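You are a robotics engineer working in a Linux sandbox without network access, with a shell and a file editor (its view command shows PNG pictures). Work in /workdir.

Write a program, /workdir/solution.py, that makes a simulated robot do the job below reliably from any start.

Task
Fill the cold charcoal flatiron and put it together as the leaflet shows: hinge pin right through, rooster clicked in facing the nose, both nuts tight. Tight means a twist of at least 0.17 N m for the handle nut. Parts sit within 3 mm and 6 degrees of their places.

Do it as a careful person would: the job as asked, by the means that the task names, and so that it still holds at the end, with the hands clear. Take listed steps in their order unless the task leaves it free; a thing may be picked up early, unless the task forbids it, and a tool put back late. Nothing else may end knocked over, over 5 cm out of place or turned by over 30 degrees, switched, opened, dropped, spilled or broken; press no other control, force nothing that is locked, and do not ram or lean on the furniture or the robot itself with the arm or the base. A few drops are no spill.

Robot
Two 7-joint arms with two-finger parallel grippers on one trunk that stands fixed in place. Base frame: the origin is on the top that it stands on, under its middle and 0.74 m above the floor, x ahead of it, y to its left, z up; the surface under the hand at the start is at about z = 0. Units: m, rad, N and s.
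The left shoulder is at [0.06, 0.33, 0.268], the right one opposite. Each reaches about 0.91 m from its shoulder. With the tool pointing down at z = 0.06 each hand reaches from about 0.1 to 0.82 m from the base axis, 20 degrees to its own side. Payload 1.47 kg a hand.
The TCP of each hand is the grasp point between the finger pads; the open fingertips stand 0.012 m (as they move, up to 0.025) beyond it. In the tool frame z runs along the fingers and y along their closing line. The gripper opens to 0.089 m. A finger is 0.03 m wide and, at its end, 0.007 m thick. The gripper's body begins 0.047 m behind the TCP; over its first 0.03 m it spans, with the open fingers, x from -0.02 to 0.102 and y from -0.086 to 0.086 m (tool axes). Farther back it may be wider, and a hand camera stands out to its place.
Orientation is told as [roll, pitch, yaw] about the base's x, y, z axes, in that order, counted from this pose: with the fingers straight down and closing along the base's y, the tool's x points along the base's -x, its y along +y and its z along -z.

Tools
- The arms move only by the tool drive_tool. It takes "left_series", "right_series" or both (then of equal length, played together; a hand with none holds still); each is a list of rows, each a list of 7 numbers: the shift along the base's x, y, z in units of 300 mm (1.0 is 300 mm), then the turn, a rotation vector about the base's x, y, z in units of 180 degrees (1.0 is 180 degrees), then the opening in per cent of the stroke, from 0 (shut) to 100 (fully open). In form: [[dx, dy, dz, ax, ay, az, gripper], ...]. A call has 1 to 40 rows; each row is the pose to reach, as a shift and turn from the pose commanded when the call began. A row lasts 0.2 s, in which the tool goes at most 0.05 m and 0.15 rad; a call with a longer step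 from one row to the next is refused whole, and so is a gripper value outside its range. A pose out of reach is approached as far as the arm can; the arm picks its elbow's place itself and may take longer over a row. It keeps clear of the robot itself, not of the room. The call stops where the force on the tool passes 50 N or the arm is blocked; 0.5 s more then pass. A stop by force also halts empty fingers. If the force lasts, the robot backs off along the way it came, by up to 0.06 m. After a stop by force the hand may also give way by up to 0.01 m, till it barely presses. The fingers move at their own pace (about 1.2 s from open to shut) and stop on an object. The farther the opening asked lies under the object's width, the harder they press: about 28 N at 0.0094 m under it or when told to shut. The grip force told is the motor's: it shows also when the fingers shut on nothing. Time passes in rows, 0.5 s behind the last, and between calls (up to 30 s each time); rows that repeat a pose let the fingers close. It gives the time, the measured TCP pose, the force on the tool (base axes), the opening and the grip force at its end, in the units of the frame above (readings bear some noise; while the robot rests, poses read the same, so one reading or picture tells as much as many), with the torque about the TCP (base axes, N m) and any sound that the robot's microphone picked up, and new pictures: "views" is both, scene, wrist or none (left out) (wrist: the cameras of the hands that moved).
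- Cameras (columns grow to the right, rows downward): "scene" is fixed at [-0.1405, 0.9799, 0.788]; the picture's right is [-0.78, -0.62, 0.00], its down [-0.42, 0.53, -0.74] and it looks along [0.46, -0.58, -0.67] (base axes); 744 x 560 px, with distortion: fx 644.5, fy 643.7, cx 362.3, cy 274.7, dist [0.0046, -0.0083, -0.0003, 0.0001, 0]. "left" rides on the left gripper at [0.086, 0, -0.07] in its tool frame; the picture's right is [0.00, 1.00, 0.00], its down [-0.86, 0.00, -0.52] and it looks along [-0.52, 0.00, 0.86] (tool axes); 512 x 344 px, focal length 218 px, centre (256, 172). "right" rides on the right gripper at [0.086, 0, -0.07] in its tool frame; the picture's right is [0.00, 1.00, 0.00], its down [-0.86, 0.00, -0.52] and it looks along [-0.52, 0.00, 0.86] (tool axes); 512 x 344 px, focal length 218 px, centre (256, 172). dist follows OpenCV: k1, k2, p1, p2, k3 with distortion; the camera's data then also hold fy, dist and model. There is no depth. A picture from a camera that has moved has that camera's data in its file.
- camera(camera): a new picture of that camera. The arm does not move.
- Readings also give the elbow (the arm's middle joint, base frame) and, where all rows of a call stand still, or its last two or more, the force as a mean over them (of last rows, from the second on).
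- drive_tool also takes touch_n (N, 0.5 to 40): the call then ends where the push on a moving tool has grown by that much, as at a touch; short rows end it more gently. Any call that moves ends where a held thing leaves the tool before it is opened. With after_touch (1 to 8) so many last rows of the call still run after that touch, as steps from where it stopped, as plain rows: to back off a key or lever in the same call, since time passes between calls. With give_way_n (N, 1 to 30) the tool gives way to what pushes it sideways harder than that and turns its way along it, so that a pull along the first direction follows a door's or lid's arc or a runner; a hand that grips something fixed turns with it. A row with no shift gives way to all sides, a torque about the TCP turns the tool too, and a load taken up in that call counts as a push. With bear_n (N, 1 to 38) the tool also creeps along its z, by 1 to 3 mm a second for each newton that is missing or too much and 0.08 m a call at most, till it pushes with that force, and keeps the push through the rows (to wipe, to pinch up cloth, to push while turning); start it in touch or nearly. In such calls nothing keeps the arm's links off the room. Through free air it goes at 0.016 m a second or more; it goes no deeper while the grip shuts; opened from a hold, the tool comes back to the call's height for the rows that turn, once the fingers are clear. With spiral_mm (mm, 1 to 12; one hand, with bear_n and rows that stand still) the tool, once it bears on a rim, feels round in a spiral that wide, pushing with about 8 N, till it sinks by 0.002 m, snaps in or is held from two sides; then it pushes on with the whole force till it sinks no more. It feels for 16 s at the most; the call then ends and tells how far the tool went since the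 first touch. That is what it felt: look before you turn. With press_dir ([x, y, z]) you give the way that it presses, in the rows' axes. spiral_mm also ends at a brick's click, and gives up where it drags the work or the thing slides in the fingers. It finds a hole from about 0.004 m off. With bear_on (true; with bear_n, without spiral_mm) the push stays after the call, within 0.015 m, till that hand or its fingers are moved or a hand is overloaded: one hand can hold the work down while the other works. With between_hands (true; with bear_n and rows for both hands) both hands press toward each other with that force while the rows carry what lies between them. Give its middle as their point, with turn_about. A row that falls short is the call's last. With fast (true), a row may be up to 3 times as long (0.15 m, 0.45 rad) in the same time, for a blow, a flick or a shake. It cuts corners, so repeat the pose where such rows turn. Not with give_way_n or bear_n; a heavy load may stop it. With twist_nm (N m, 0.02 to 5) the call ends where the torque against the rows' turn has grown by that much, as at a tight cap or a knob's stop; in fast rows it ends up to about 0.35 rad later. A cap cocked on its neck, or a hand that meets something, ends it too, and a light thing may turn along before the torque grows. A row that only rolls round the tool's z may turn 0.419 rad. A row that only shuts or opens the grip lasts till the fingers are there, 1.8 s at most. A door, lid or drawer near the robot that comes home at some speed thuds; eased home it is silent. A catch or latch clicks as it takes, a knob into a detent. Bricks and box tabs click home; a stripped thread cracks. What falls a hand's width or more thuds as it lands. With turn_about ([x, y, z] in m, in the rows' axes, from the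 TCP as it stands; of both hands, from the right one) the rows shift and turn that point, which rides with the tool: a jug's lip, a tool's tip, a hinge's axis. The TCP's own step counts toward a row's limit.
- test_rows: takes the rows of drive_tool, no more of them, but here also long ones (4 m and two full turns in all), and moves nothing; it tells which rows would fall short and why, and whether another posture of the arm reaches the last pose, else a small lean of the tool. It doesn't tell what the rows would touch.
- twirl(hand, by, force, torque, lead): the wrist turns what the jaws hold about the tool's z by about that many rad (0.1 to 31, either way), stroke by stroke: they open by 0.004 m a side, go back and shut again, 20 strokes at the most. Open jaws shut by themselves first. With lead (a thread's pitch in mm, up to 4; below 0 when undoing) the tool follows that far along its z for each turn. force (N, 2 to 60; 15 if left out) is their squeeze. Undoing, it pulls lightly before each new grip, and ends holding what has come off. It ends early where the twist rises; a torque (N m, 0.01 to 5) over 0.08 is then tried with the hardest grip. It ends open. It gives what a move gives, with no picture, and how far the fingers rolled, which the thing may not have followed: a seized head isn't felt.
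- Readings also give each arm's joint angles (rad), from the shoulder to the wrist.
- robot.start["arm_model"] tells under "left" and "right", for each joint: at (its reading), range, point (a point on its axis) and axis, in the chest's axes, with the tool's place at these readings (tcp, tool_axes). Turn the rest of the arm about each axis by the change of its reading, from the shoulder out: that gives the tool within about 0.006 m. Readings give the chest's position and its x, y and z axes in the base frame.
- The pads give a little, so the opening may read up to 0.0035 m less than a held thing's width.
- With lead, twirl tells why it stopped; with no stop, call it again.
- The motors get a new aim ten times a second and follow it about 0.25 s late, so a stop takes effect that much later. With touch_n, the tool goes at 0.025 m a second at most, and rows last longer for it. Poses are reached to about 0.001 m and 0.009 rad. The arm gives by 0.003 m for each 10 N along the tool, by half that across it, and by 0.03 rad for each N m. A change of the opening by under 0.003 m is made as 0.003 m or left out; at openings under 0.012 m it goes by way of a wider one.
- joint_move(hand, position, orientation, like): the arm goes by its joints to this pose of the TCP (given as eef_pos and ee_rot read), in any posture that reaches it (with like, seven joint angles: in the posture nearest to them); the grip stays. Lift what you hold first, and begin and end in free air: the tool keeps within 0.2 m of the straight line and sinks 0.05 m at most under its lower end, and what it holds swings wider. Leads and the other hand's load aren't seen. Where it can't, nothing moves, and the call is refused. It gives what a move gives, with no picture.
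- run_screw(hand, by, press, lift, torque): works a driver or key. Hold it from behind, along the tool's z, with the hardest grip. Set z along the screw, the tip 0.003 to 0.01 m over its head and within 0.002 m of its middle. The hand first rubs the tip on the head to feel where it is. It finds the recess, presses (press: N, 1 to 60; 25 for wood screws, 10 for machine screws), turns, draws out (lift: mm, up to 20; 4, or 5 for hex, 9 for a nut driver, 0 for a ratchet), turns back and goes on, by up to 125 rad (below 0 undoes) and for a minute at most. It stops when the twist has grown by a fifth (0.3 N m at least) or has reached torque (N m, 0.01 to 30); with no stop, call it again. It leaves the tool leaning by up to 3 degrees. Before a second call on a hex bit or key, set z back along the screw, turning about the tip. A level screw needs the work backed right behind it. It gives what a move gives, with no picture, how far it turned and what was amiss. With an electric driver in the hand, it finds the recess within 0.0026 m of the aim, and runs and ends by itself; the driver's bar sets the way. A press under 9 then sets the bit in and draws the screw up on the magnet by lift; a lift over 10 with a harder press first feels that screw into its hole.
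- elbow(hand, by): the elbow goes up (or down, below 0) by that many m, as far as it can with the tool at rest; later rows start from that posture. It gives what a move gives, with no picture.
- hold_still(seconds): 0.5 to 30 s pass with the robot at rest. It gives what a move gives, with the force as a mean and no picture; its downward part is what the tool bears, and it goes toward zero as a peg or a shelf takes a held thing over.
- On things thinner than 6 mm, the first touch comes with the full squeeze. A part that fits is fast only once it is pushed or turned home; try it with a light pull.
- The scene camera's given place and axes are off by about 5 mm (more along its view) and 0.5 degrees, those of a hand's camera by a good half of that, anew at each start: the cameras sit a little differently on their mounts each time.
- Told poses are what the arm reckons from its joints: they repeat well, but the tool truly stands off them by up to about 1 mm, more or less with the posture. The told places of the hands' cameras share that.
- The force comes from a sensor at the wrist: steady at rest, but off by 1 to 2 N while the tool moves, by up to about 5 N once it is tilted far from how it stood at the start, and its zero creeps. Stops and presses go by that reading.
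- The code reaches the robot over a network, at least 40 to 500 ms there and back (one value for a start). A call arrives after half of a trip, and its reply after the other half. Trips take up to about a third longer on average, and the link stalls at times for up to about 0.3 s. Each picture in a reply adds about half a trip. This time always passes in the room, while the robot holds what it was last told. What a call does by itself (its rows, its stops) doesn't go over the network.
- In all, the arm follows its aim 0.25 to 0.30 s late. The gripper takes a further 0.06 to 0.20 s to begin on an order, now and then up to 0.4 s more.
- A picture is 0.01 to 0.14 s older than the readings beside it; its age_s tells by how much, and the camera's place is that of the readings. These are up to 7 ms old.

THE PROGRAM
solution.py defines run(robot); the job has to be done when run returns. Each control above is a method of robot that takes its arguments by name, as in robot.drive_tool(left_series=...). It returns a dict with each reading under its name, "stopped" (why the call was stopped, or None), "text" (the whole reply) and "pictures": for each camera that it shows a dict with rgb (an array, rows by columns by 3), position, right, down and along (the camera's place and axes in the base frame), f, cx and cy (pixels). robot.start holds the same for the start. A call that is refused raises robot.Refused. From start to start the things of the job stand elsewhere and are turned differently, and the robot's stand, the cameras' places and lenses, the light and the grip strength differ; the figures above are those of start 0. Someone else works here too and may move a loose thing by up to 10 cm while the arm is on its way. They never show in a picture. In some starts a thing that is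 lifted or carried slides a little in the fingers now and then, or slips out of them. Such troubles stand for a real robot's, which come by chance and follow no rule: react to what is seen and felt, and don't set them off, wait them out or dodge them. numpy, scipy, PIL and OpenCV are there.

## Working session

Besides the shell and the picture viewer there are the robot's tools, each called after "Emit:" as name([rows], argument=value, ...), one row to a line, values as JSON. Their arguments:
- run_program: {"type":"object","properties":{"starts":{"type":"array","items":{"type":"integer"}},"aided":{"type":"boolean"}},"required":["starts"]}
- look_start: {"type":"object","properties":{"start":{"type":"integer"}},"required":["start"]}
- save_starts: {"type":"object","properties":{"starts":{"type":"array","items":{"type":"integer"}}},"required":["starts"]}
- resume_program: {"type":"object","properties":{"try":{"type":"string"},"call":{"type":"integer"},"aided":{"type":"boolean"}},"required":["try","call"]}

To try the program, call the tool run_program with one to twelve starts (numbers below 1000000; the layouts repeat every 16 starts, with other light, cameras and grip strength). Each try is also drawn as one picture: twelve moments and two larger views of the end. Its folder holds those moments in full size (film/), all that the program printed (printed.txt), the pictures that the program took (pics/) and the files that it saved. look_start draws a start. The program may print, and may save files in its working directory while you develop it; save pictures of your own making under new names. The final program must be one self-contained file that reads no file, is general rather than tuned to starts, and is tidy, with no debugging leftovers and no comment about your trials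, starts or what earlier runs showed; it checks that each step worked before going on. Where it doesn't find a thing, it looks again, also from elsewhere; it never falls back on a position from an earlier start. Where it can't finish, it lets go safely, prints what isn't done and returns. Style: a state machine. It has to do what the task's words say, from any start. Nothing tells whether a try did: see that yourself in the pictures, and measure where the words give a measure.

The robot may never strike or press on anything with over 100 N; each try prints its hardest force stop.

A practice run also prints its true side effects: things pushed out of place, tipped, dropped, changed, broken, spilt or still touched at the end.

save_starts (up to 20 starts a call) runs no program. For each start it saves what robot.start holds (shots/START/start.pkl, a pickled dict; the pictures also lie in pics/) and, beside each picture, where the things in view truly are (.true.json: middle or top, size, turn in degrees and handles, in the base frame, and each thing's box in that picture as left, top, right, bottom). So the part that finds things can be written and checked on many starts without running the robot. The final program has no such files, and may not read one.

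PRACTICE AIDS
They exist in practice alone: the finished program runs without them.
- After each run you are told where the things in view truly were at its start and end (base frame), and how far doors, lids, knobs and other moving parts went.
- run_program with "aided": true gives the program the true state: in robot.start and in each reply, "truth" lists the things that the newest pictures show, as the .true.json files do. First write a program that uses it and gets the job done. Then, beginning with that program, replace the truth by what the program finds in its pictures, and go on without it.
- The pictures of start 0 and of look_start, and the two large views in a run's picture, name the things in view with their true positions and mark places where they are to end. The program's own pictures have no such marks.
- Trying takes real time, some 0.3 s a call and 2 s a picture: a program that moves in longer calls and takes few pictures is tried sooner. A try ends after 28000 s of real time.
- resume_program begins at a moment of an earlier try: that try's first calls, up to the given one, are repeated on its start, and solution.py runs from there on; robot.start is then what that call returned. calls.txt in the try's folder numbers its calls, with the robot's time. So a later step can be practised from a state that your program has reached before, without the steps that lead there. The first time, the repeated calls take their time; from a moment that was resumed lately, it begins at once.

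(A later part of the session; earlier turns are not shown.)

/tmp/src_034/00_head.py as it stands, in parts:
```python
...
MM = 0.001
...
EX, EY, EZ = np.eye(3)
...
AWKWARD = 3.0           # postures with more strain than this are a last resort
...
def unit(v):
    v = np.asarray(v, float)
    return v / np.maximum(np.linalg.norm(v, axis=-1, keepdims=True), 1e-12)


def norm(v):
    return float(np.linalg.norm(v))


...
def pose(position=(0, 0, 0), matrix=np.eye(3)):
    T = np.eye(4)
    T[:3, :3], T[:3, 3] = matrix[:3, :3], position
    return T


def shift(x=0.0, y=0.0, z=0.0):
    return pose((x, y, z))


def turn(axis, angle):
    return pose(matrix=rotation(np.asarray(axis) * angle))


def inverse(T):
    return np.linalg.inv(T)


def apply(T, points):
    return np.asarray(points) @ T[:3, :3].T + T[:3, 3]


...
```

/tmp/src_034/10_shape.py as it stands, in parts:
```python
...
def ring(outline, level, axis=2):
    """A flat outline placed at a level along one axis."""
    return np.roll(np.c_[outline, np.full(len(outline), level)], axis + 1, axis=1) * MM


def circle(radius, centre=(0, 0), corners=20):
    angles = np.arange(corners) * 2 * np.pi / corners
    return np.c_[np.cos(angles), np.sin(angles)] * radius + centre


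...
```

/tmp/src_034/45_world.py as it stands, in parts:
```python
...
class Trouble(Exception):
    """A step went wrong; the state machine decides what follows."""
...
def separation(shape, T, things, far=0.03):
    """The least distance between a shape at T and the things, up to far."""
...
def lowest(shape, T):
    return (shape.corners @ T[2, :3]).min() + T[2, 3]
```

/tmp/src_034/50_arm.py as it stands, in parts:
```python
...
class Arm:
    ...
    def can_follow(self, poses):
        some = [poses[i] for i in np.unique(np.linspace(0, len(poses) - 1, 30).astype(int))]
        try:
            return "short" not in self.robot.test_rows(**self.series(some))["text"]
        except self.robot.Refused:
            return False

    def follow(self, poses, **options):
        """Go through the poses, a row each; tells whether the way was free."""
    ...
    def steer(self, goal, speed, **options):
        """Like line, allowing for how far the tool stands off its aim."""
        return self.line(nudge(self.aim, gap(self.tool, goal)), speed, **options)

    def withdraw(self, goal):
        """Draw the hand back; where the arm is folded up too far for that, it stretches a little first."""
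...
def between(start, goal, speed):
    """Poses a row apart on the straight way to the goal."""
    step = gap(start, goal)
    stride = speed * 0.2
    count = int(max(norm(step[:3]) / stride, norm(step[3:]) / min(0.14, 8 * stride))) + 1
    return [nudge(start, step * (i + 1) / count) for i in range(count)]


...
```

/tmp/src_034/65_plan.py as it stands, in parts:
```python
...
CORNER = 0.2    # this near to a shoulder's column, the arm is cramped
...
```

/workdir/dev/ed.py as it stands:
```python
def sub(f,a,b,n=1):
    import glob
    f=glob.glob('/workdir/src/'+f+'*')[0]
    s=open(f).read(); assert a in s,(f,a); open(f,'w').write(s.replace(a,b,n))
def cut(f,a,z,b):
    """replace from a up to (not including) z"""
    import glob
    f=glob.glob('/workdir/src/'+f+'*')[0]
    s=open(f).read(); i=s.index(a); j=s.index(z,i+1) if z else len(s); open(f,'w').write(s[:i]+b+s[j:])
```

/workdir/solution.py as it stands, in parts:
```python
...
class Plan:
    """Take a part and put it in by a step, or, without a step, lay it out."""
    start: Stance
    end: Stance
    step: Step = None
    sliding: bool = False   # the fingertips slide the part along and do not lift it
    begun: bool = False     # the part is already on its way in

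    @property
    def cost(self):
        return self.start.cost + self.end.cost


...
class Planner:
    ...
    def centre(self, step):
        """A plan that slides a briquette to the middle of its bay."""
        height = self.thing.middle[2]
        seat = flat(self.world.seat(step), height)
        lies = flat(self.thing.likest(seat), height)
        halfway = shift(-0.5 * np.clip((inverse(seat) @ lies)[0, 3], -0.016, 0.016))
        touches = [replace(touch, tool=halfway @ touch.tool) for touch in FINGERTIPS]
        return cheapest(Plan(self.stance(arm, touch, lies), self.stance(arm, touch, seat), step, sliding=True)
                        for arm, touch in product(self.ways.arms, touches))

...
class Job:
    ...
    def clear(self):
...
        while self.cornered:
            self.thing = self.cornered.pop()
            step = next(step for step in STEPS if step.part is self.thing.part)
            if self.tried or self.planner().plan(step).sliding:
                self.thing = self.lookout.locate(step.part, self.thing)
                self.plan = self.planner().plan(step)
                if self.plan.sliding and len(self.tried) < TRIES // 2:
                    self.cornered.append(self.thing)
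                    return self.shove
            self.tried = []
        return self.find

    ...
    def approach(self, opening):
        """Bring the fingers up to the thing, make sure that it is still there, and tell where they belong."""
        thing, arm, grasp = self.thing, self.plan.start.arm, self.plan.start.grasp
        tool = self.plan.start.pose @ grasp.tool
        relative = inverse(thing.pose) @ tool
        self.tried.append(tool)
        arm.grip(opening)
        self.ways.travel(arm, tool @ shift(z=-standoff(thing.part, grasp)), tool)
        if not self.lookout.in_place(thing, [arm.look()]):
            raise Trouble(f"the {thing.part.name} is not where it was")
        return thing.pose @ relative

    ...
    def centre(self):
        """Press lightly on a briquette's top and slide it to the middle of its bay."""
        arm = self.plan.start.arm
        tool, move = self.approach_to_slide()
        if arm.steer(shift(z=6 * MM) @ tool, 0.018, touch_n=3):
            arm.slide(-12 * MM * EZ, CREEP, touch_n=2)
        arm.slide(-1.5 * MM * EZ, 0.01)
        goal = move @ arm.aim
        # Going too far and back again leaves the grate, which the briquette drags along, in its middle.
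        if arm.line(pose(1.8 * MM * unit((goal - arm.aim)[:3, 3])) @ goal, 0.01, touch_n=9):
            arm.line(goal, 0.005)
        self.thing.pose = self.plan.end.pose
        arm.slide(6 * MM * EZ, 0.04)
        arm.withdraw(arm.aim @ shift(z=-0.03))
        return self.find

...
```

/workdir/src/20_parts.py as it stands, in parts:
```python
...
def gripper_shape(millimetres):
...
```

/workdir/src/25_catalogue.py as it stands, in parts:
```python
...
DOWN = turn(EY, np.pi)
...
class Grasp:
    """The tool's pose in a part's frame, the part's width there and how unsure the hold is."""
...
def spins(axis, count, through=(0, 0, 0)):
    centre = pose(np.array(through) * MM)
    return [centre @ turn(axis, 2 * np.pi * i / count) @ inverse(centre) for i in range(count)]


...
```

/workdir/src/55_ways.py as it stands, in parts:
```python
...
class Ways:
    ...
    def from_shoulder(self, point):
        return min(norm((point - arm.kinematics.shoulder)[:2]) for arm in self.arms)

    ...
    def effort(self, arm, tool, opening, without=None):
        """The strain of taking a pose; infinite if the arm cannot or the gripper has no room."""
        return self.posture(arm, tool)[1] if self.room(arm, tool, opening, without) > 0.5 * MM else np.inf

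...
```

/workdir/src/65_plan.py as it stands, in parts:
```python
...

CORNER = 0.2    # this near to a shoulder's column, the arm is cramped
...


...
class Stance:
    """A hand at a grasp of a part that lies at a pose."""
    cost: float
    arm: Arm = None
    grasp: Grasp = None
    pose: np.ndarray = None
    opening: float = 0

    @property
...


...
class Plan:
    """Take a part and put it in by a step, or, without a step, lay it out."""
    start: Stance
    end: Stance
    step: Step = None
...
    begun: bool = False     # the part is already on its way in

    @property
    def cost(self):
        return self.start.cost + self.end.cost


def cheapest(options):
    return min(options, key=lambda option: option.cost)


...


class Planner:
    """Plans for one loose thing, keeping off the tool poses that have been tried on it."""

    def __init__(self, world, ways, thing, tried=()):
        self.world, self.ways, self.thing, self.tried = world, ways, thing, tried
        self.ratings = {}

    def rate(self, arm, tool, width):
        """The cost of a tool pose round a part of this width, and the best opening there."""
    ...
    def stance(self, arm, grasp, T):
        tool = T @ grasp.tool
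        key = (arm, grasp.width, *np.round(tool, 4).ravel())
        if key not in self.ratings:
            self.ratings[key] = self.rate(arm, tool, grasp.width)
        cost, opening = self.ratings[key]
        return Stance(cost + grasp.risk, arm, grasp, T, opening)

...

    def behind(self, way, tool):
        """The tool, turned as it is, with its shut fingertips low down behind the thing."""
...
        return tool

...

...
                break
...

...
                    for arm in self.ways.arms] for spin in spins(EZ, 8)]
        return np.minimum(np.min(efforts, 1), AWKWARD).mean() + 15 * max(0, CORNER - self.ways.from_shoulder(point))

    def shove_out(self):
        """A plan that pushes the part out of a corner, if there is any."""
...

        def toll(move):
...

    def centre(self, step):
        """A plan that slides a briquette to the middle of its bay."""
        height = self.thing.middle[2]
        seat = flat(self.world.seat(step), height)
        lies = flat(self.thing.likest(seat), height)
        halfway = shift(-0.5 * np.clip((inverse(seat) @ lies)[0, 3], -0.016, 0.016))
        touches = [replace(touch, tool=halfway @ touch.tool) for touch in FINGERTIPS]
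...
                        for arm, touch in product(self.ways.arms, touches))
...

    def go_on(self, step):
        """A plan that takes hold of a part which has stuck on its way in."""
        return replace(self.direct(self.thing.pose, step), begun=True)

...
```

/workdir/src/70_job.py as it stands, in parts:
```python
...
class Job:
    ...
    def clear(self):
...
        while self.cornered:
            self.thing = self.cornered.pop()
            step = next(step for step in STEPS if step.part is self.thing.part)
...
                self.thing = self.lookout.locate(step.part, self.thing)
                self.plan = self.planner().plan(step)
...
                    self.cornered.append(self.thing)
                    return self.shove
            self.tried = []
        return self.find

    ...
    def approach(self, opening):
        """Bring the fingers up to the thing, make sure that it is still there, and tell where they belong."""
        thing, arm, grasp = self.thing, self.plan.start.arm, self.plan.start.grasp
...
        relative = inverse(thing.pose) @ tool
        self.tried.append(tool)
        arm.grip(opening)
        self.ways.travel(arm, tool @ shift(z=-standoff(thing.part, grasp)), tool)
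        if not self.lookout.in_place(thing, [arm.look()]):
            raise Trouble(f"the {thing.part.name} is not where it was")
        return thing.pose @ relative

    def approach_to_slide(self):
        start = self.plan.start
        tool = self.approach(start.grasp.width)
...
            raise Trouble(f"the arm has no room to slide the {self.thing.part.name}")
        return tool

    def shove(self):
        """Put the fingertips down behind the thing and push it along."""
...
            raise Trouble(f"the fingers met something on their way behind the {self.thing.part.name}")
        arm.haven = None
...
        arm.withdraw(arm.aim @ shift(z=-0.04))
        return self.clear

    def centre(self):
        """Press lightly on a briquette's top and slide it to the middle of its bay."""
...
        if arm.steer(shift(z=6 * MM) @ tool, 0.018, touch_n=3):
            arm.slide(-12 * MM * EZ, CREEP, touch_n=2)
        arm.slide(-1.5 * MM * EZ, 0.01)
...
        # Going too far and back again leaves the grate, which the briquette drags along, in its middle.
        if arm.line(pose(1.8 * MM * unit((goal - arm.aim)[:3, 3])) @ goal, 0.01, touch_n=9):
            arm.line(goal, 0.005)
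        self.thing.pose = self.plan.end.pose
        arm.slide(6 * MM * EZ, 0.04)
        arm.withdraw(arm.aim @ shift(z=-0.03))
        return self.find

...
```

```bash
cd /workdir; python - <<'EOF'
exec(open('dev/ed.py').read())
cut('65',"    def behind(self, way, tool):","    def centre(self, step):",'''    def behind(self, way, tool):
        """The tool, turned as it is, with its shut fingertips low down behind the thing."""
        thing = self.thing
        spot = np.r_[apply(thing.pose, thing.part.shape.centre)[:2], lowest(thing.part.shape, thing.pose) + 4 * MM]
        tool = pose(spot - low_tip(tool)) @ tool
        while separation(gripper_shape(0), tool, [thing], 5 * MM) < 2.5 * MM:
            tool = pose(-2 * MM * way) @ tool
        return tool

    def pushing(self, arm, tool, way):
        """The stance of shut fingers that push; their edge is best level and square to the way."""
        grasp = Grasp(inverse(self.thing.pose) @ tool, 0, 3 * np.hypot(tool[2, 0], tool[:3, 0] @ way))
        return self.stance(arm, grasp, self.thing.pose)

    def push_on(self, start, move):
        """Stances that lead the fingertips along a move, as far as the hand finds a lean that fits."""
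        stances, way = [start], unit(move)
        tilts = [turn(EX, a) @ turn(EY, b) @ turn(EZ, c) for a, b, c in product(np.radians([0, 4, -4]), repeat=3)]
        for _ in range(round(norm(move) / STRIDE)):
            spot = low_tip(stances[-1].tool) + STRIDE * way
            tools = [tilt @ stances[-1].tool for tilt in tilts]
            best = cheapest(self.pushing(start.arm, pose(spot - low_tip(tool)) @ tool, way) for tool in tools)
            if best.cost == np.inf:
                break
            stances.append(best)
        return stances

    def cramp(self, point):
        """How awkward it is to take up a thing that lies at a point."""
        efforts = [[self.ways.effort(arm, pose(point + 0.025 * EZ) @ spin @ DOWN, 0.05, self.thing)
                    for arm in self.ways.arms] for spin in spins(EZ, 8)]
        return np.minimum(np.min(efforts, 1), AWKWARD).mean() + 15 * max(0, CORNER - self.ways.from_shoulder(point))

    def shove_out(self):
        """A plan that pushes the part out of a corner, if there is any."""
        thing, others = self.thing, self.world.others(self.thing)
        raised, at_first = shift(z=2 * MM) @ thing.pose, self.cramp(thing.middle)

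        def toll(move):
            free = min(separation(thing.part.shape, pose(move * i / 30) @ raised, others, 3 * MM) for i in range(1, 31))
            left = self.cramp(thing.middle + move) if free > -2.5 * MM else np.inf
            return 14 * norm(move) - 600 * free + 4 * left if left < at_first - 0.05 else np.inf

        lanes = [min(((toll(way * length), way * length) for length in (30, 60, 90, 130, 180)), key=FIRST)
                 for way in ring(circle(1, corners=36), 0)]
        best = np.inf, None
        for least, move in sorted(lanes, key=FIRST)[:12]:
            if least + 2 >= best[0]:
                break
            way = unit(move)
            facing = turn(EZ, np.arctan2(way[0], -way[1])) @ DOWN
            tools = [self.behind(way, turn(side[:3, 1], lean) @ spin @ facing)
                     for side, lean, spin in product(spins(EZ, 36), np.radians([12, 30, 38, 44, 50]), spins(EZ, 2))]
            starts = [self.pushing(arm, tool, way) for arm, tool in product(self.ways.arms, tools)]
            for start in sorted((start for start in starts if start.cost < np.inf), key=lambda start: start.cost)[:3]:
                stances = self.push_on(start, move)
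                gone = way * STRIDE * (len(stances) - 1)
                plan = Plan(start, replace(start, pose=pose(gone) @ thing.pose), track=[each.tool for each in stances])
                best = min(best, (start.cost + max(each.cost for each in stances) + toll(gone), plan), key=FIRST)
        return best[1]

''')
sub('65',"    opening: float = 0\n","    opening: float = 0\n\n    @property\n    def tool(self):\n        return self.pose @ self.grasp.tool\n")
sub('65',"    sliding: bool = False   # the fingertips slide the part along and do not lift it","    track: list = None      # the tool's poses, where the fingertips slide the part and do not lift it")
sub('65',"the arm is cramped\n","the arm is cramped\nSTRIDE = 0.01   # between the poses of a push\n")
sub('65',"class Planner:",'''def low_tip(tool):
    """The point under the shut fingertips, as low as they reach."""
    skin = apply(tool, gripper_shape(0).skin)
    return np.r_[skin[skin[:, 2] < skin[:, 2].min() + 12 * MM, :2].mean(0), skin[:, 2].min()]


class Planner:''')
cut('65',"        return cheapest(Plan(self.stance(arm, touch, lies)","    def go_on",'''        plan = cheapest(Plan(self.stance(arm, touch, lies), self.stance(arm, touch, seat), step)
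                        for arm, touch in product(self.ways.arms, touches))
        return replace(plan, track=[plan.start.tool, plan.end.tool])

''')
sub('70',"plan(step).sliding","plan(step).track"); sub('70',"self.plan.sliding","self.plan.track",2)
cut('70',"    def approach_to_slide(self):","        if arm.steer(shift(z=6 * MM) @ tool, 0.018",'''    def approach_to_slide(self):
        start = self.plan.start
        tool = self.approach(start.grasp.width)
        if not start.arm.can_follow([tool, *self.plan.track[1:], shift(z=6 * MM) @ self.plan.track[-1]]):
            raise Trouble(f"the arm has no room to slide the {self.thing.part.name}")
        return tool

    def shove(self):
        """Put the fingertips down behind the thing and push it along."""
        arm, track = self.plan.start.arm, self.plan.track
        if not arm.steer(self.approach_to_slide(), 0.012, touch_n=3.5):
            raise Trouble(f"the fingers met something on their way behind the {self.thing.part.name}")
        arm.haven = None
        arm.follow([T for a, b in zip([arm.aim, *track[1:]], track[1:]) for T in between(a, b, 0.015)], touch_n=6)
        self.thing.pose = pose((low_tip(arm.tool) - low_tip(track[0])) * (1, 1, 0)) @ self.thing.pose
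        arm.withdraw(arm.aim @ shift(z=-0.04))
        return self.clear

    def centre(self):
        """Press lightly on a briquette's top and slide it to the middle of its bay."""
        arm, tool = self.plan.start.arm, self.approach_to_slide()
''')
sub('70',"        goal = move @ arm.aim\n","        goal = self.plan.end.tool @ inverse(tool) @ arm.aim\n")
sub('70',"        tool = self.plan.start.pose @ grasp.tool\n","        tool = self.plan.start.tool\n")
EOF
cat src/00_head.py | head -36; grep -n "\[0\])" src/*.py | grep "key=lambda"
```

```text
"""Fill a cold charcoal flatiron and put it together as its leaflet shows."""
from dataclasses import dataclass, field, replace
from functools import cache, cached_property
from itertools import islice, product

import cv2
import numpy as np
from scipy.spatial import ConvexHull, cKDTree
from scipy.spatial.transform import Rotation

MM = 0.001
DEG = np.pi / 180
EX, EY, EZ = np.eye(3)
HANDS = ("left", "right")
FULL_OPENING = 0.089
ARM_RADIUS = 0.06
FOLD_LIMIT = 3.07       # the elbow bends no farther than this
BENCH = (0.76, 0.39)    # the arms stay this near to the board's middle: along it, and beyond it
THREAD_PITCH = 1.0      # mm
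NUT_TORQUE = 0.25       # N m, safely over the 0.17 that is asked
SURE = 0.4              # with this much evidence a thing counts as seen
AWKWARD = 3.0           # postures with more strain than this are a last resort


# --------------------------------------------------------------------------
# Rigid poses (4 x 4 matrices)
# --------------------------------------------------------------------------

def unit(v):
    v = np.asarray(v, float)
    return v / np.maximum(np.linalg.norm(v, axis=-1, keepdims=True), 1e-12)


def norm(v):
    return float(np.linalg.norm(v))

src/35_find.py:63:    return max(results, key=lambda result: result[0])
src/35_find.py:157:    for score, thing in sorted(found, key=lambda sighting: -sighting[0]):
src/55_ways.py:177:        for _, goal in sorted(options[1:], key=lambda option: option[0])[:3]:
src/60_lookout.py:12:    return [thing for _, thing in sorted(sightings, key=lambda sighting: -sighting[0])[:count]]
src/60_lookout.py:189:            score, seen = max(((evidence(each, views, others), each.pose) for each in fits), key=lambda each: each[0])
src/65_plan.py:116:        return [spot for _, spot in sorted(spots, key=lambda spot: spot[0])]
src/65_plan.py:127:        return min(plans, key=lambda plan: plan[0])[1]
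```

```bash
cd /workdir && wc -l src/*.py && cat src/00_head.py && cat src/65_plan.py
```

```text
    88 src/00_head.py
   138 src/10_shape.py
   167 src/20_parts.py
   147 src/25_catalogue.py
   229 src/30_view.py
   160 src/35_find.py
    93 src/40_kin.py
   111 src/45_world.py
   138 src/50_arm.py
   183 src/55_ways.py
   193 src/60_lookout.py
   216 src/65_plan.py
   332 src/70_job.py
  2195 total
"""Fill a cold charcoal flatiron and put it together as its leaflet shows."""
from dataclasses import dataclass, field, replace
from functools import cache, cached_property
from itertools import islice, product

import cv2
import numpy as np
from scipy.spatial import ConvexHull, cKDTree
from scipy.spatial.transform import Rotation

MM = 0.001
DEG = np.pi / 180
EX, EY, EZ = np.eye(3)
HANDS = ("left", "right")
FULL_OPENING = 0.089
ARM_RADIUS = 0.06
FOLD_LIMIT = 3.07       # the elbow bends no farther than this
BENCH = (0.76, 0.39)    # the arms stay this near to the board's middle: along it, and beyond it
THREAD_PITCH = 1.0      # mm
NUT_TORQUE = 0.25       # N m, safely over the 0.17 that is asked
SURE = 0.4              # with this much evidence a thing counts as seen
AWKWARD = 3.0           # postures with more strain than this are a last resort


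# --------------------------------------------------------------------------
# Rigid poses (4 x 4 matrices)
# --------------------------------------------------------------------------

def unit(v):
    v = np.asarray(v, float)
    return v / np.maximum(np.linalg.norm(v, axis=-1, keepdims=True), 1e-12)


def norm(v):
    return float(np.linalg.norm(v))


def wrap(angle):
    return (angle + np.pi) % (2 * np.pi) - np.pi


def rotation(vector):
    return cv2.Rodrigues(np.array(vector, float))[0]


def rotvec(matrix):
    return Rotation.from_matrix(matrix[:3, :3]).as_rotvec()


def pose(position=(0, 0, 0), matrix=np.eye(3)):
    T = np.eye(4)
    T[:3, :3], T[:3, 3] = matrix[:3, :3], position
    return T


def shift(x=0.0, y=0.0, z=0.0):
    return pose((x, y, z))


def turn(axis, angle):
    return pose(matrix=rotation(np.asarray(axis) * angle))


def inverse(T):
    return np.linalg.inv(T)


def apply(T, points):
    return np.asarray(points) @ T[:3, :3].T + T[:3, 3]


def heading(T):
    return np.arctan2(T[1, 0], T[0, 0])


def flat(T, z):
    """The pose T standing level at a height."""
    return pose((*T[:2, 3], z)) @ turn(EZ, heading(T))


def gap(A, B):
    """Shift and rotation vector (outer axes) that lead from pose A to pose B."""
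    return np.r_[B[:3, 3] - A[:3, 3], rotvec(B[:3, :3] @ A[:3, :3].T)]


def nudge(T, step):
    """The pose T after a shift and a turn about its own origin (see gap)."""
    return pose(T[:3, 3] + step[:3], rotation(step[3:]) @ T[:3, :3])


# --------------------------------------------------------------------------
# Choosing the hand and the grasp
# --------------------------------------------------------------------------

CORNER = 0.2    # this near to a shoulder's column, the arm is cramped
STRIDE = 0.01   # between the poses of a push


@dataclass(eq=False)
class Stance:
    """A hand at a grasp of a part that lies at a pose."""
    cost: float
    arm: Arm = None
    grasp: Grasp = None
    pose: np.ndarray = None
    opening: float = 0

    @property
    def tool(self):
        return self.pose @ self.grasp.tool


@dataclass(eq=False)
class Plan:
    """Take a part and put it in by a step, or, without a step, lay it out."""
    start: Stance
    end: Stance
    step: Step = None
    track: list = None      # the tool's poses, where the fingertips slide the part and do not lift it
    begun: bool = False     # the part is already on its way in

    @property
    def cost(self):
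        return self.start.cost + self.end.cost


def cheapest(options):
    return min(options, key=lambda option: option.cost)


def low_tip(tool):
    """The point under the shut fingertips, as low as they reach."""
    skin = apply(tool, gripper_shape(0).skin)
    return np.r_[skin[skin[:, 2] < skin[:, 2].min() + 12 * MM, :2].mean(0), skin[:, 2].min()]


class Planner:
    """Plans for one loose thing, keeping off the tool poses that have been tried on it."""

    def __init__(self, world, ways, thing, tried=()):
        self.world, self.ways, self.thing, self.tried = world, ways, thing, tried
        self.ratings = {}

    def rate(self, arm, tool, width):
        """The cost of a tool pose round a part of this width, and the best opening there."""
        def room(T, slack):
            return self.ways.room(arm, T, width + slack, self.thing)

        lean = np.arccos(np.clip(-tool[2, 2], -1, 1))
        strain = self.ways.effort(arm, tool, width + 3 * MM, self.thing) if lean < 66 * DEG else np.inf
        if strain == np.inf:
            return np.inf, 0
        margin, slack = max((min(room(shift(z=4 * MM) @ tool, slack), slack / 2 if width else 1, 6 * MM), slack)
                            for slack in np.array([3, 6, 10, 15, 22]) * MM if room(tool, slack) > 0.5 * MM)
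        margin = min(margin, *(room(tool @ shift(z=-back), slack) for back in (0.025, 0.05)))
        if margin < 0.5 * MM or self.ways.posture(arm, tool @ shift(z=-0.05))[0] is None:
            return np.inf, 0
        stretch = max(0, norm((tool[:3, 3] - arm.kinematics.shoulder)[:2]) - 0.4)
        repeats = sum(apart(tool, T) < 12 * MM for T in self.tried)
        return strain + lean + lean ** 4 + 6 * (1 - margin / (6 * MM)) ** 2 + 3 * stretch + 1.5 * repeats, width + slack

    def stance(self, arm, grasp, T):
        tool = T @ grasp.tool
        key = (arm, grasp.width, *np.round(tool, 4).ravel())
        if key not in self.ratings:
            self.ratings[key] = self.rate(arm, tool, grasp.width)
        cost, opening = self.ratings[key]
        return Stance(cost + grasp.risk, arm, grasp, T, opening)

    def start(self, arm, grasp, T):
        return cheapest(self.stance(arm, grasp, T @ same) for same in self.thing.part.symmetries)

    def ways_in(self, start, step):
        """The plans that lead from a grasp into a step's seat; the block takes the rooster any way round."""
        steps = [replace(step, seat=step.seat @ spin) for spin in spins(EZ, 12)] if step is STAND_UP else [step]
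        return [Plan(start, self.stance(start.arm, start.grasp, self.world.seat(s, s.back(s.short * MM))), s)
                for s in steps]

    def direct(self, T, step):
        """The cheapest plan from the pose T into the iron; a lying rooster is first stood up."""
        part = self.thing.part
        lying = part is ROOSTER and T[2, 2] < 0.8
        plans = [Plan(Stance(np.inf), Stance(np.inf))]
        for arm, grasp in product(self.ways.arms, TILTING_HOLDS if lying else part.holds):
            start = self.start(arm, grasp, T)
            if start.cost < cheapest(plans).cost and not (part is NUT and T[2, 2] < np.cos(8 * DEG)):
                plans += self.ways_in(start, STAND_UP if lying else step)
        return cheapest(plans)

    def free_spots(self, T):
        """Poses in which the part, with the same side up as at T, lies free on the board."""
        shape, board = self.thing.part.shape, self.world.board
        level = pose(matrix=levelled(Thing(self.thing.part, T))) @ pose(-shape.middle)
        level = shift(z=BOARD_TOP - lowest(shape, level)) @ level
        others, spots = self.world.others(self.thing, board), []
        for along, across, yaw in product(range(-320, 321, 40), range(-80, 81, 40), range(0, 360, 45)):
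            local = place(along, across, 0, yaw) @ level
            outline = apply(local, shape.skin)[:, :2]
            if (abs(outline) < BOARD.shape.high[:2] - 10 * MM).all():
                fittings = cKDTree(np.array([SOCKET, CRADLE]) * MM).query(outline)[0].min() - 0.03
                free = min(fittings, separation(shape, board.pose @ local, others, 0.06))
                if free > 8 * MM:
                    spots.append((0.05 * apart(board.pose @ local, T, 0) - free, board.pose @ local))
        return [spot for _, spot in sorted(spots, key=lambda spot: spot[0])]

    def lay_out(self, start, step):
        """A plan that lays the part where the next grasp is easy, if there is such a place."""
        plans = [(np.inf, None)]
        ends = [self.stance(start.arm, start.grasp, spot) for spot in self.free_spots(start.pose)[:160]]
        for end in sorted((end for end in ends if end.cost < 2 * AWKWARD), key=lambda end: end.cost)[:45:3]:
            onward = self.direct(end.pose, step).start.cost
            plans.append((end.cost + min(onward, 10), Plan(start, end)))
            if onward < 0.6:
                break
        return min(plans, key=lambda plan: plan[0])[1]

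    def behind(self, way, tool):
        """The tool, turned as it is, with its shut fingertips low down behind the thing."""
        thing = self.thing
        spot = np.r_[apply(thing.pose, thing.part.shape.centre)[:2], lowest(thing.part.shape, thing.pose) + 4 * MM]
        tool = pose(spot - low_tip(tool)) @ tool
        while separation(gripper_shape(0), tool, [thing], 5 * MM) < 2.5 * MM:
            tool = pose(-2 * MM * way) @ tool
        return tool

    def pushing(self, arm, tool, way):
        """The stance of shut fingers that push; their edge is best level and square to the way."""
        grasp = Grasp(inverse(self.thing.pose) @ tool, 0, 3 * np.hypot(tool[2, 0], tool[:3, 0] @ way))
        return self.stance(arm, grasp, self.thing.pose)

    def push_on(self, start, move):
        """Stances that lead the fingertips along a move, as far as the hand finds a lean that fits."""
        stances, way = [start], unit(move)
        tilts = [turn(EX, a) @ turn(EY, b) @ turn(EZ, c) for a, b, c in product(np.radians([0, 4, -4]), repeat=3)]
        for _ in range(round(norm(move) / STRIDE)):
            spot = low_tip(stances[-1].tool) + STRIDE * way
            tools = [tilt @ stances[-1].tool for tilt in tilts]
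            best = cheapest(self.pushing(start.arm, pose(spot - low_tip(tool)) @ tool, way) for tool in tools)
            if best.cost == np.inf:
                break
            stances.append(best)
        return stances

    def cramp(self, point):
        """How awkward it is to take up a thing that lies at a point."""
        efforts = [[self.ways.effort(arm, pose(point + 0.025 * EZ) @ spin @ DOWN, 0.05, self.thing)
                    for arm in self.ways.arms] for spin in spins(EZ, 8)]
        return np.minimum(np.min(efforts, 1), AWKWARD).mean() + 15 * max(0, CORNER - self.ways.from_shoulder(point))

    def shove_out(self):
        """A plan that pushes the part out of a corner, if there is any."""
        thing, others = self.thing, self.world.others(self.thing)
        raised, at_first = shift(z=2 * MM) @ thing.pose, self.cramp(thing.middle)

        def toll(move):
            free = min(separation(thing.part.shape, pose(move * i / 30) @ raised, others, 3 * MM) for i in range(1, 31))
            left = self.cramp(thing.middle + move) if free > -2.5 * MM else np.inf
            return 14 * norm(move) - 600 * free + 4 * left if left < at_first - 0.05 else np.inf

        lanes = [min(((toll(way * length), way * length) for length in (30, 60, 90, 130, 180)), key=FIRST)
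                 for way in ring(circle(1, corners=36), 0)]
        best = np.inf, None
        for least, move in sorted(lanes, key=FIRST)[:12]:
            if least + 2 >= best[0]:
                break
            way = unit(move)
            facing = turn(EZ, np.arctan2(way[0], -way[1])) @ DOWN
            tools = [self.behind(way, turn(side[:3, 1], lean) @ spin @ facing)
                     for side, lean, spin in product(spins(EZ, 36), np.radians([12, 30, 38, 44, 50]), spins(EZ, 2))]
            starts = [self.pushing(arm, tool, way) for arm, tool in product(self.ways.arms, tools)]
            for start in sorted((start for start in starts if start.cost < np.inf), key=lambda start: start.cost)[:3]:
                stances = self.push_on(start, move)
                gone = way * STRIDE * (len(stances) - 1)
                plan = Plan(start, replace(start, pose=pose(gone) @ thing.pose), track=[each.tool for each in stances])
                best = min(best, (start.cost + max(each.cost for each in stances) + toll(gone), plan), key=FIRST)
        return best[1]

    def centre(self, step):
        """A plan that slides a briquette to the middle of its bay."""
        height = self.thing.middle[2]
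        seat = flat(self.world.seat(step), height)
        lies = flat(self.thing.likest(seat), height)
        halfway = shift(-0.5 * np.clip((inverse(seat) @ lies)[0, 3], -0.016, 0.016))
        touches = [replace(touch, tool=halfway @ touch.tool) for touch in FINGERTIPS]
        plan = cheapest(Plan(self.stance(arm, touch, lies), self.stance(arm, touch, seat), step)
                        for arm, touch in product(self.ways.arms, touches))
        return replace(plan, track=[plan.start.tool, plan.end.tool])

    def go_on(self, step):
        """A plan that takes hold of a part which has stuck on its way in."""
        return replace(self.direct(self.thing.pose, step), begun=True)

    def plan(self, step):
        part, T = self.thing.part, self.thing.pose
        direct = self.direct(T, step)
        if direct.start.cost < 0.8 * AWKWARD:
            return direct
        starts = [self.start(arm, grasp, T) for arm, grasp in product(self.ways.arms, part.spare_holds)]
        starts = sorted((start for start in starts if start.cost + 1 < direct.start.cost), key=lambda start: start.cost)
        plans = (self.lay_out(start, step) for start in starts[:4])
        plan = next((plan for plan in plans if plan), direct)
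        if plan.start.cost > 1.5 * AWKWARD and sum(apart(T, earlier, 0) < 0.1 for earlier in self.tried) < 6:
            return self.shove_out() or plan
        return plan
```

```bash
cd /workdir && cat src/70_job.py
```

```text
# --------------------------------------------------------------------------
# The job as a state machine
# --------------------------------------------------------------------------

TRIES = 12      # for each step
CREEP = 0.007   # m a second, where a part may meet its seat
STROKE = 2.3    # rad by which a nut is turned in one go
FEELING = np.r_[[(0, 0)], circle(1, corners=6), circle(2, corners=12), circle(3, corners=16)]


def standoff(part, grasp):
    """How far the tool has to draw back for its fingertips to be clear of the part."""
    depth = fingertip(grasp.width) - apply(inverse(grasp.tool), part.shape.corners)[:, 2].min()
    return float(np.clip(depth + 15 * MM, 0.035, 0.085))


class Job:
    """Each state does one thing and returns the next state; any Trouble leads to recover.

    survey -> clear -> find -> choose -> pick -> lift -> insert [-> push_home | click | tighten] -> release -> find
                                                      -> lay_down -> release -> find
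                                      -> shove -> clear
                                      -> centre -> find
                                      -> advance -> find | finish
    """

    def __init__(self, robot):
        self.robot, self.world = robot, World()
        self.ways = Ways(robot, self.world)
        self.lookout = Lookout(self.world, self.ways)
        self.steps = STEPS + [step for step in STEPS if step.part in (PIN, ROOSTER)]    # these get a last look
        self.fitted, self.cornered = {}, []
        self.thing = self.plan = None
        self.felt_home = False      # the part has gone in all the way, has clicked or has got tight
        self.troubles, self.tried = 0, []

    def run(self):
        state = self.survey
        while state:
            try:
                state = state()
            except (Trouble, self.robot.Refused) as trouble:
                print(f"{state.__name__}: {trouble}")
                self.troubles += 1
                state = self.recover if self.troubles < TRIES and self.lookout.misses < 4 else self.finish

    def survey(self):
        self.lookout.survey()
        self.cornered = [thing for thing in self.world.things
                         if thing.part.holds and self.ways.from_shoulder(thing.middle) < CORNER]
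        return self.clear

    def clear(self):
        """While the iron is still low, push out what lies where no grasp fits."""
        while self.cornered:
            self.thing = self.cornered.pop()
            step = next(step for step in STEPS if step.part is self.thing.part)
            if self.tried or self.planner().plan(step).track:
                self.thing = self.lookout.locate(step.part, self.thing)
                self.plan = self.planner().plan(step)
                if self.plan.track and len(self.tried) < TRIES // 2:
                    self.cornered.append(self.thing)
                    return self.shove
            self.tried = []
        return self.find

    def planner(self):
        return Planner(self.world, self.ways, self.thing, self.tried)

    def find(self):
        """Look for the step's part: on the iron if it was last there, else wherever it lies."""
        step, thing = self.steps[0], self.thing
        if self.world.shifted:
            self.lookout.find_again()
        if not (thing in self.world.loose(step.part) and self.world.on_iron(thing)
                and self.lookout.see_fitted(thing, step, self.felt_home)):
            self.felt_home = False
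            self.thing = self.lookout.locate(step.part, thing)
        return self.choose

    def choose(self):
        """Judge whether the step is done, and if it is not, how to go about it."""
        thing, part, on_iron = self.thing, self.thing.part, self.world.on_iron(self.thing)
        if on_iron and part in (BRIQUETTE, NUT):
            self.steps.sort(key=lambda step: self.world.misfit(thing, step)[0] if step.part is part else np.inf)
        step = self.steps[0]
        aside, left, turned = self.world.misfit(thing, step)
        if part is PIN and aside < 4 * MM and norm(turned) < 8 * DEG:      # its holes keep it in line
            thing.pose, aside, turned = self.world.seat(step, step.back(left)), 0, np.zeros(3)
        error = max(np.hypot(aside, left) / (3 * MM), norm(turned) / (6 * DEG))     # in shares of what is allowed
        fussy = part in (BRIQUETTE, PIN) and len(self.tried) < TRIES // 2
        if error < (0.55 if fussy else 0.9) and (self.felt_home or part not in (ROOSTER, NUT)):
            return self.advance
        if len(self.tried) >= TRIES:
            return self.finish
        if part is BRIQUETTE and on_iron and left < 0.03:
            self.plan = self.planner().centre(step)
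        elif on_iron and aside < 6 * MM and norm(turned[:2] if part is ROOSTER else turned) < 20 * DEG:
            self.plan = self.planner().go_on(step)
        else:
            self.plan = self.planner().plan(step)
        if self.plan.cost == np.inf:
            self.lookout.misses += 1
            raise Trouble(f"the {part.name} cannot be grasped where it lies")
        if self.plan.track:
            return self.centre if self.plan.step else self.shove
        return self.pick

    def advance(self):
        self.world.iron.append(self.thing)
        self.fitted[self.steps.pop(0)] = self.thing
        self.troubles, self.tried, self.lookout.misses = 0, [], 0
        if not self.steps:
            return self.finish
        self.thing = self.fitted.get(self.steps[0])
        self.felt_home = self.thing is not None
        self.world.iron = [thing for thing in self.world.iron if thing is not self.thing]
        return self.find

    def approach(self, opening):
        """Bring the fingers up to the thing, make sure that it is still there, and tell where they belong."""
        thing, arm, grasp = self.thing, self.plan.start.arm, self.plan.start.grasp
        tool = self.plan.start.tool
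        relative = inverse(thing.pose) @ tool
        self.tried.append(tool)
        arm.grip(opening)
        self.ways.travel(arm, tool @ shift(z=-standoff(thing.part, grasp)), tool)
        if not self.lookout.in_place(thing, [arm.look()]):
            raise Trouble(f"the {thing.part.name} is not where it was")
        return thing.pose @ relative

    def approach_to_slide(self):
        start = self.plan.start
        tool = self.approach(start.grasp.width)
        if not start.arm.can_follow([tool, *self.plan.track[1:], shift(z=6 * MM) @ self.plan.track[-1]]):
            raise Trouble(f"the arm has no room to slide the {self.thing.part.name}")
        return tool

    def shove(self):
        """Put the fingertips down behind the thing and push it along."""
        arm, track = self.plan.start.arm, self.plan.track
        if not arm.steer(self.approach_to_slide(), 0.012, touch_n=3.5):
            raise Trouble(f"the fingers met something on their way behind the {self.thing.part.name}")
        arm.haven = None
        arm.follow([T for a, b in zip([arm.aim, *track[1:]], track[1:]) for T in between(a, b, 0.015)], touch_n=6)
        self.thing.pose = pose((low_tip(arm.tool) - low_tip(track[0])) * (1, 1, 0)) @ self.thing.pose
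        arm.withdraw(arm.aim @ shift(z=-0.04))
        return self.clear

    def centre(self):
        """Press lightly on a briquette's top and slide it to the middle of its bay."""
        arm, tool = self.plan.start.arm, self.approach_to_slide()
        if arm.steer(shift(z=6 * MM) @ tool, 0.018, touch_n=3):
            arm.slide(-12 * MM * EZ, CREEP, touch_n=2)
        arm.slide(-1.5 * MM * EZ, 0.01)
        goal = self.plan.end.tool @ inverse(tool) @ arm.aim
        # Going too far and back again leaves the grate, which the briquette drags along, in its middle.
        if arm.line(pose(1.8 * MM * unit((goal - arm.aim)[:3, 3])) @ goal, 0.01, touch_n=9):
            arm.line(goal, 0.005)
        self.thing.pose = self.plan.end.pose
        arm.slide(6 * MM * EZ, 0.04)
        arm.withdraw(arm.aim @ shift(z=-0.03))
        return self.find

    def pick(self):
        thing, start = self.thing, self.plan.start
        arm, grasp = start.arm, start.grasp
        tool = self.approach(start.opening)
        self.felt_home = False
        if not arm.steer(tool, 0.018, touch_n=3.5):
            if apart(arm.tool, tool) > 3 * MM:
                raise Trouble(f"the fingers met something on their way to the {thing.part.name}")
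            arm.slide(1.5 * MM * EZ, 0.02)
        arm.grip(0)
        if abs(arm.width - grasp.width) > 2.8 * MM:
            arm.grip(start.opening)
            raise Trouble(f"the fingers did not close on the {thing.part.name}")
        off_centre = (inverse(arm.tool) @ tool)[:3, 3] * (1, 0, 1)
        arm.load, arm.hold = thing, pose(off_centre) @ inverse(grasp.tool)
        thing.pose = arm.tool @ arm.hold
        return self.fastening(self.lift) if self.plan.begun else self.lift

    def fastening(self, otherwise):
        return {PIN: self.push_home, ROOSTER: self.click, NUT: self.tighten}.get(self.thing.part, otherwise)

    def lift(self):
        """Lift the load free, or draw it back the way it has come in."""
        arm, thing, step = self.plan.start.arm, self.thing, self.plan.step
        if self.plan.begun:
            goals = [self.world.seat(step, gate) @ inverse(arm.hold) for gate in step.gates[::-1]
                     if step.depth(gate) > self.world.misfit(thing, step)[1]]
        else:
            sunk = max(-lowest(each.part.shape, DOWN @ each.pose) for each in self.world.iron) - lowest(
                thing.part.shape, thing.pose) if self.world.on_iron(thing) else 0
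            goals = [shift(z=max(0.03, sunk + 0.01)) @ arm.aim]
        if not all(arm.line(goal, 0.025, touch_n=12) for goal in goals) and arm.reply["stopped"]:
            arm.load = None
            arm.grip(self.plan.start.opening)
            raise Trouble(f"the {thing.part.name} does not come free")
        self.lookout.see_load(arm, arm.look())
        return self.insert if step else self.lay_down

    def lay_down(self):
        arm, spot = self.plan.end.arm, self.plan.end.pose
        self.ways.travel(arm, shift(z=0.03) @ spot @ inverse(arm.hold), spot @ inverse(arm.hold))
        arm.line(shift(z=-6 * MM) @ spot @ inverse(arm.hold), 0.01, touch_n=3)
        return self.release

    def insert(self):
        arm, step = self.plan.end.arm, self.plan.step
        self.ways.travel(arm, shift(z=0.02) @ self.world.seat(step, step.gates[0]) @ inverse(arm.hold),
                         self.world.seat(step) @ inverse(arm.hold))
        for gate, end in zip(step.gates, [*map(step.depth, step.gates[1:]), step.short * MM]):
            if not any(self.feel_in(arm, step, gate, end, count) for count in (3, 7, 26)):
                raise Trouble(f"the {step.part.name} does not go in")
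        return self.release if step.guide is BOARD else self.fastening(self.release)

    def line_up(self, arm, step, gate):
        """Hold the load at a gate, going by pictures that show both it and its guide."""
        for _ in range(4):
            view = arm.look()
            self.lookout.see_load(arm, view)
            self.lookout.see_guide(self.world.guide(step), [view])
            tool = self.world.seat(step, gate) @ inverse(arm.hold)
            if apart(arm.tool, tool) < 1.2 * MM:
                return
            arm.steer(tool, 0.015, touch_n=4)

    def feel_in(self, arm, step, gate, end, count):
        """Move the load on from a gate; where it catches, try a little aside. Tells whether it went in."""
        self.line_up(arm, step, gate)
        lined_up = self.world.seat(step, gate) @ inverse(arm.hold)
        axes = self.world.guide(step).pose[:3, :3]
        way = axes @ step.way
        sideways = np.array([np.cross(way, axes[:, 0]), axes[:, 0]])

        def gone():
            return (arm.tool - lined_up)[:3, 3] @ way

        spots, hint, calm, deepest = list(FEELING * step.play * MM), np.zeros(2), arm.force, 0
        for _ in range(count):
            aside = spots.pop(np.argmin([norm(spot - hint) + 0.3 * norm(spot) for spot in spots]))
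            arm.steer(pose(way * gone() + aside @ sideways) @ lined_up, 0.01)
            arm.slide(way * (step.depth(gate) - gone() - end + 1.5 * MM), CREEP, touch_n=step.force)
            if step.depth(gate) - gone() < end + 2.5 * MM:
                return True
            pushed = sideways @ (arm.force - calm)
            hint = aside + unit(pushed) * step.play * MM if norm(pushed) > 0.9 else 0.5 * hint
            deepest = max(deepest, gone())
            arm.slide(way * min(0, deepest - 2.5 * MM - gone()), 0.02)
        arm.steer(lined_up, 0.015)
        return False

    def push_home(self):
        """Push the pin on till its head meets the ear; if it sticks before that, draw it back."""
        arm, step = self.plan.end.arm, self.plan.step
        way = self.world.guide(step).pose[:3, :3] @ step.way
        arm.slide(-1.5 * MM * way, 0.01)
        arm.slide((self.world.misfit(self.thing, step)[1] + 5 * MM) * way, CREEP / 2, touch_n=3.5)
        return self.lift if self.plan.begun and self.world.misfit(self.thing, step)[1] > 5 * MM else self.release

    def click(self):
        """Press the rooster home; if it is not heard to snap in, try it with a light pull."""
        arm, snapped = self.plan.end.arm, False
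        if self.plan.begun:
            arm.steer(pose(self.thing.pose[:3, 3], self.world.seat(self.plan.step)) @ inverse(arm.hold), 0.03)
        top = arm.aim
        while not snapped and arm.force[2] < 42 and (top - arm.aim)[2, 3] < 0.024 and arm.slide(-2 * MM * EZ, 0.005):
            snapped = "snap" in arm.reply["text"]
        arm.slide(EZ * (arm.tool - arm.aim)[2, 3], 0.02)
        if not snapped:
            if arm.slide(6 * MM * EZ, 0.003, touch_n=2.5):
                raise Trouble("the rooster has not clicked in")
            arm.slide(-MM * EZ, 0.01)
        return self.release

    def tighten(self):
        """Run the nut down its stud till it is tight, in strokes that keep the camera off the robot."""
        arm, stud = self.plan.end.arm, self.thing.pose[:3, 3]
        arm.load = None
        spot = np.r_[stud[:2], self.world.seat(self.plan.step)[2, 3] + 5.5 * MM + fingertip(arm.width)]
        outward = pose(spot) @ turn(EZ, heading(arm.tool @ DOWN) - arm.posture[6]) @ DOWN
        arm.grip(0.034)
        arm.steer(outward, 0.1)
        for _ in range(26):
            arm.steer(outward @ turn(EZ, -STROKE / 2), 0.1)
            if arm.twirl(STROKE):
                return self.release
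            arm.grip(0.034)
        raise Trouble("the nut does not get tight")

    def release(self):
        end, step = self.plan.end, self.plan.step
        end.arm.load = None
        end.arm.grip(max(end.opening, end.grasp.width + 6 * MM) if step else end.opening)
        if step:
            self.thing.pose, self.felt_home = self.world.seat(step), True
        end.arm.withdraw(end.arm.aim @ shift(z=-standoff(self.thing.part, end.grasp)))
        return self.find

    def recover(self):
        """Back out into free air, lay down what is held, and begin the step anew."""
        for arm in self.ways.arms:
            if arm.haven is not None:
                arm.withdraw(pose(arm.haven[:3, 3], arm.aim))
            if arm.load:
                start = self.plan.start
                aloft = self.world.on_iron(Thing(arm.load.part, start.pose))
                self.plan = aloft and self.planner().lay_out(start, self.steps[0]) or Plan(start, start)
                return self.lay_down
        return self.survey if self.world.unseen else self.clear

    def finish(self):
        """Set down what is still held, take the hands away and tell what is not done."""
        for arm in self.ways.arms:
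            try:
                if arm.load:
                    arm.slide(-EZ * arm.tool[2, 3], 0.015, touch_n=3)
                    arm.load = None
                    arm.grip(arm.width + 6 * MM)
                    arm.withdraw(arm.aim @ shift(z=-0.06))
                self.ways.park(arm)
            except (Trouble, self.robot.Refused) as trouble:
                print(f"the {arm.hand} arm is not parked: {trouble}")
        undone = ", ".join(dict.fromkeys(step.name for step in self.steps))
        print(f"not done: {undone}" if undone else "the iron is put together")


def run(robot):
    Job(robot).run()
```

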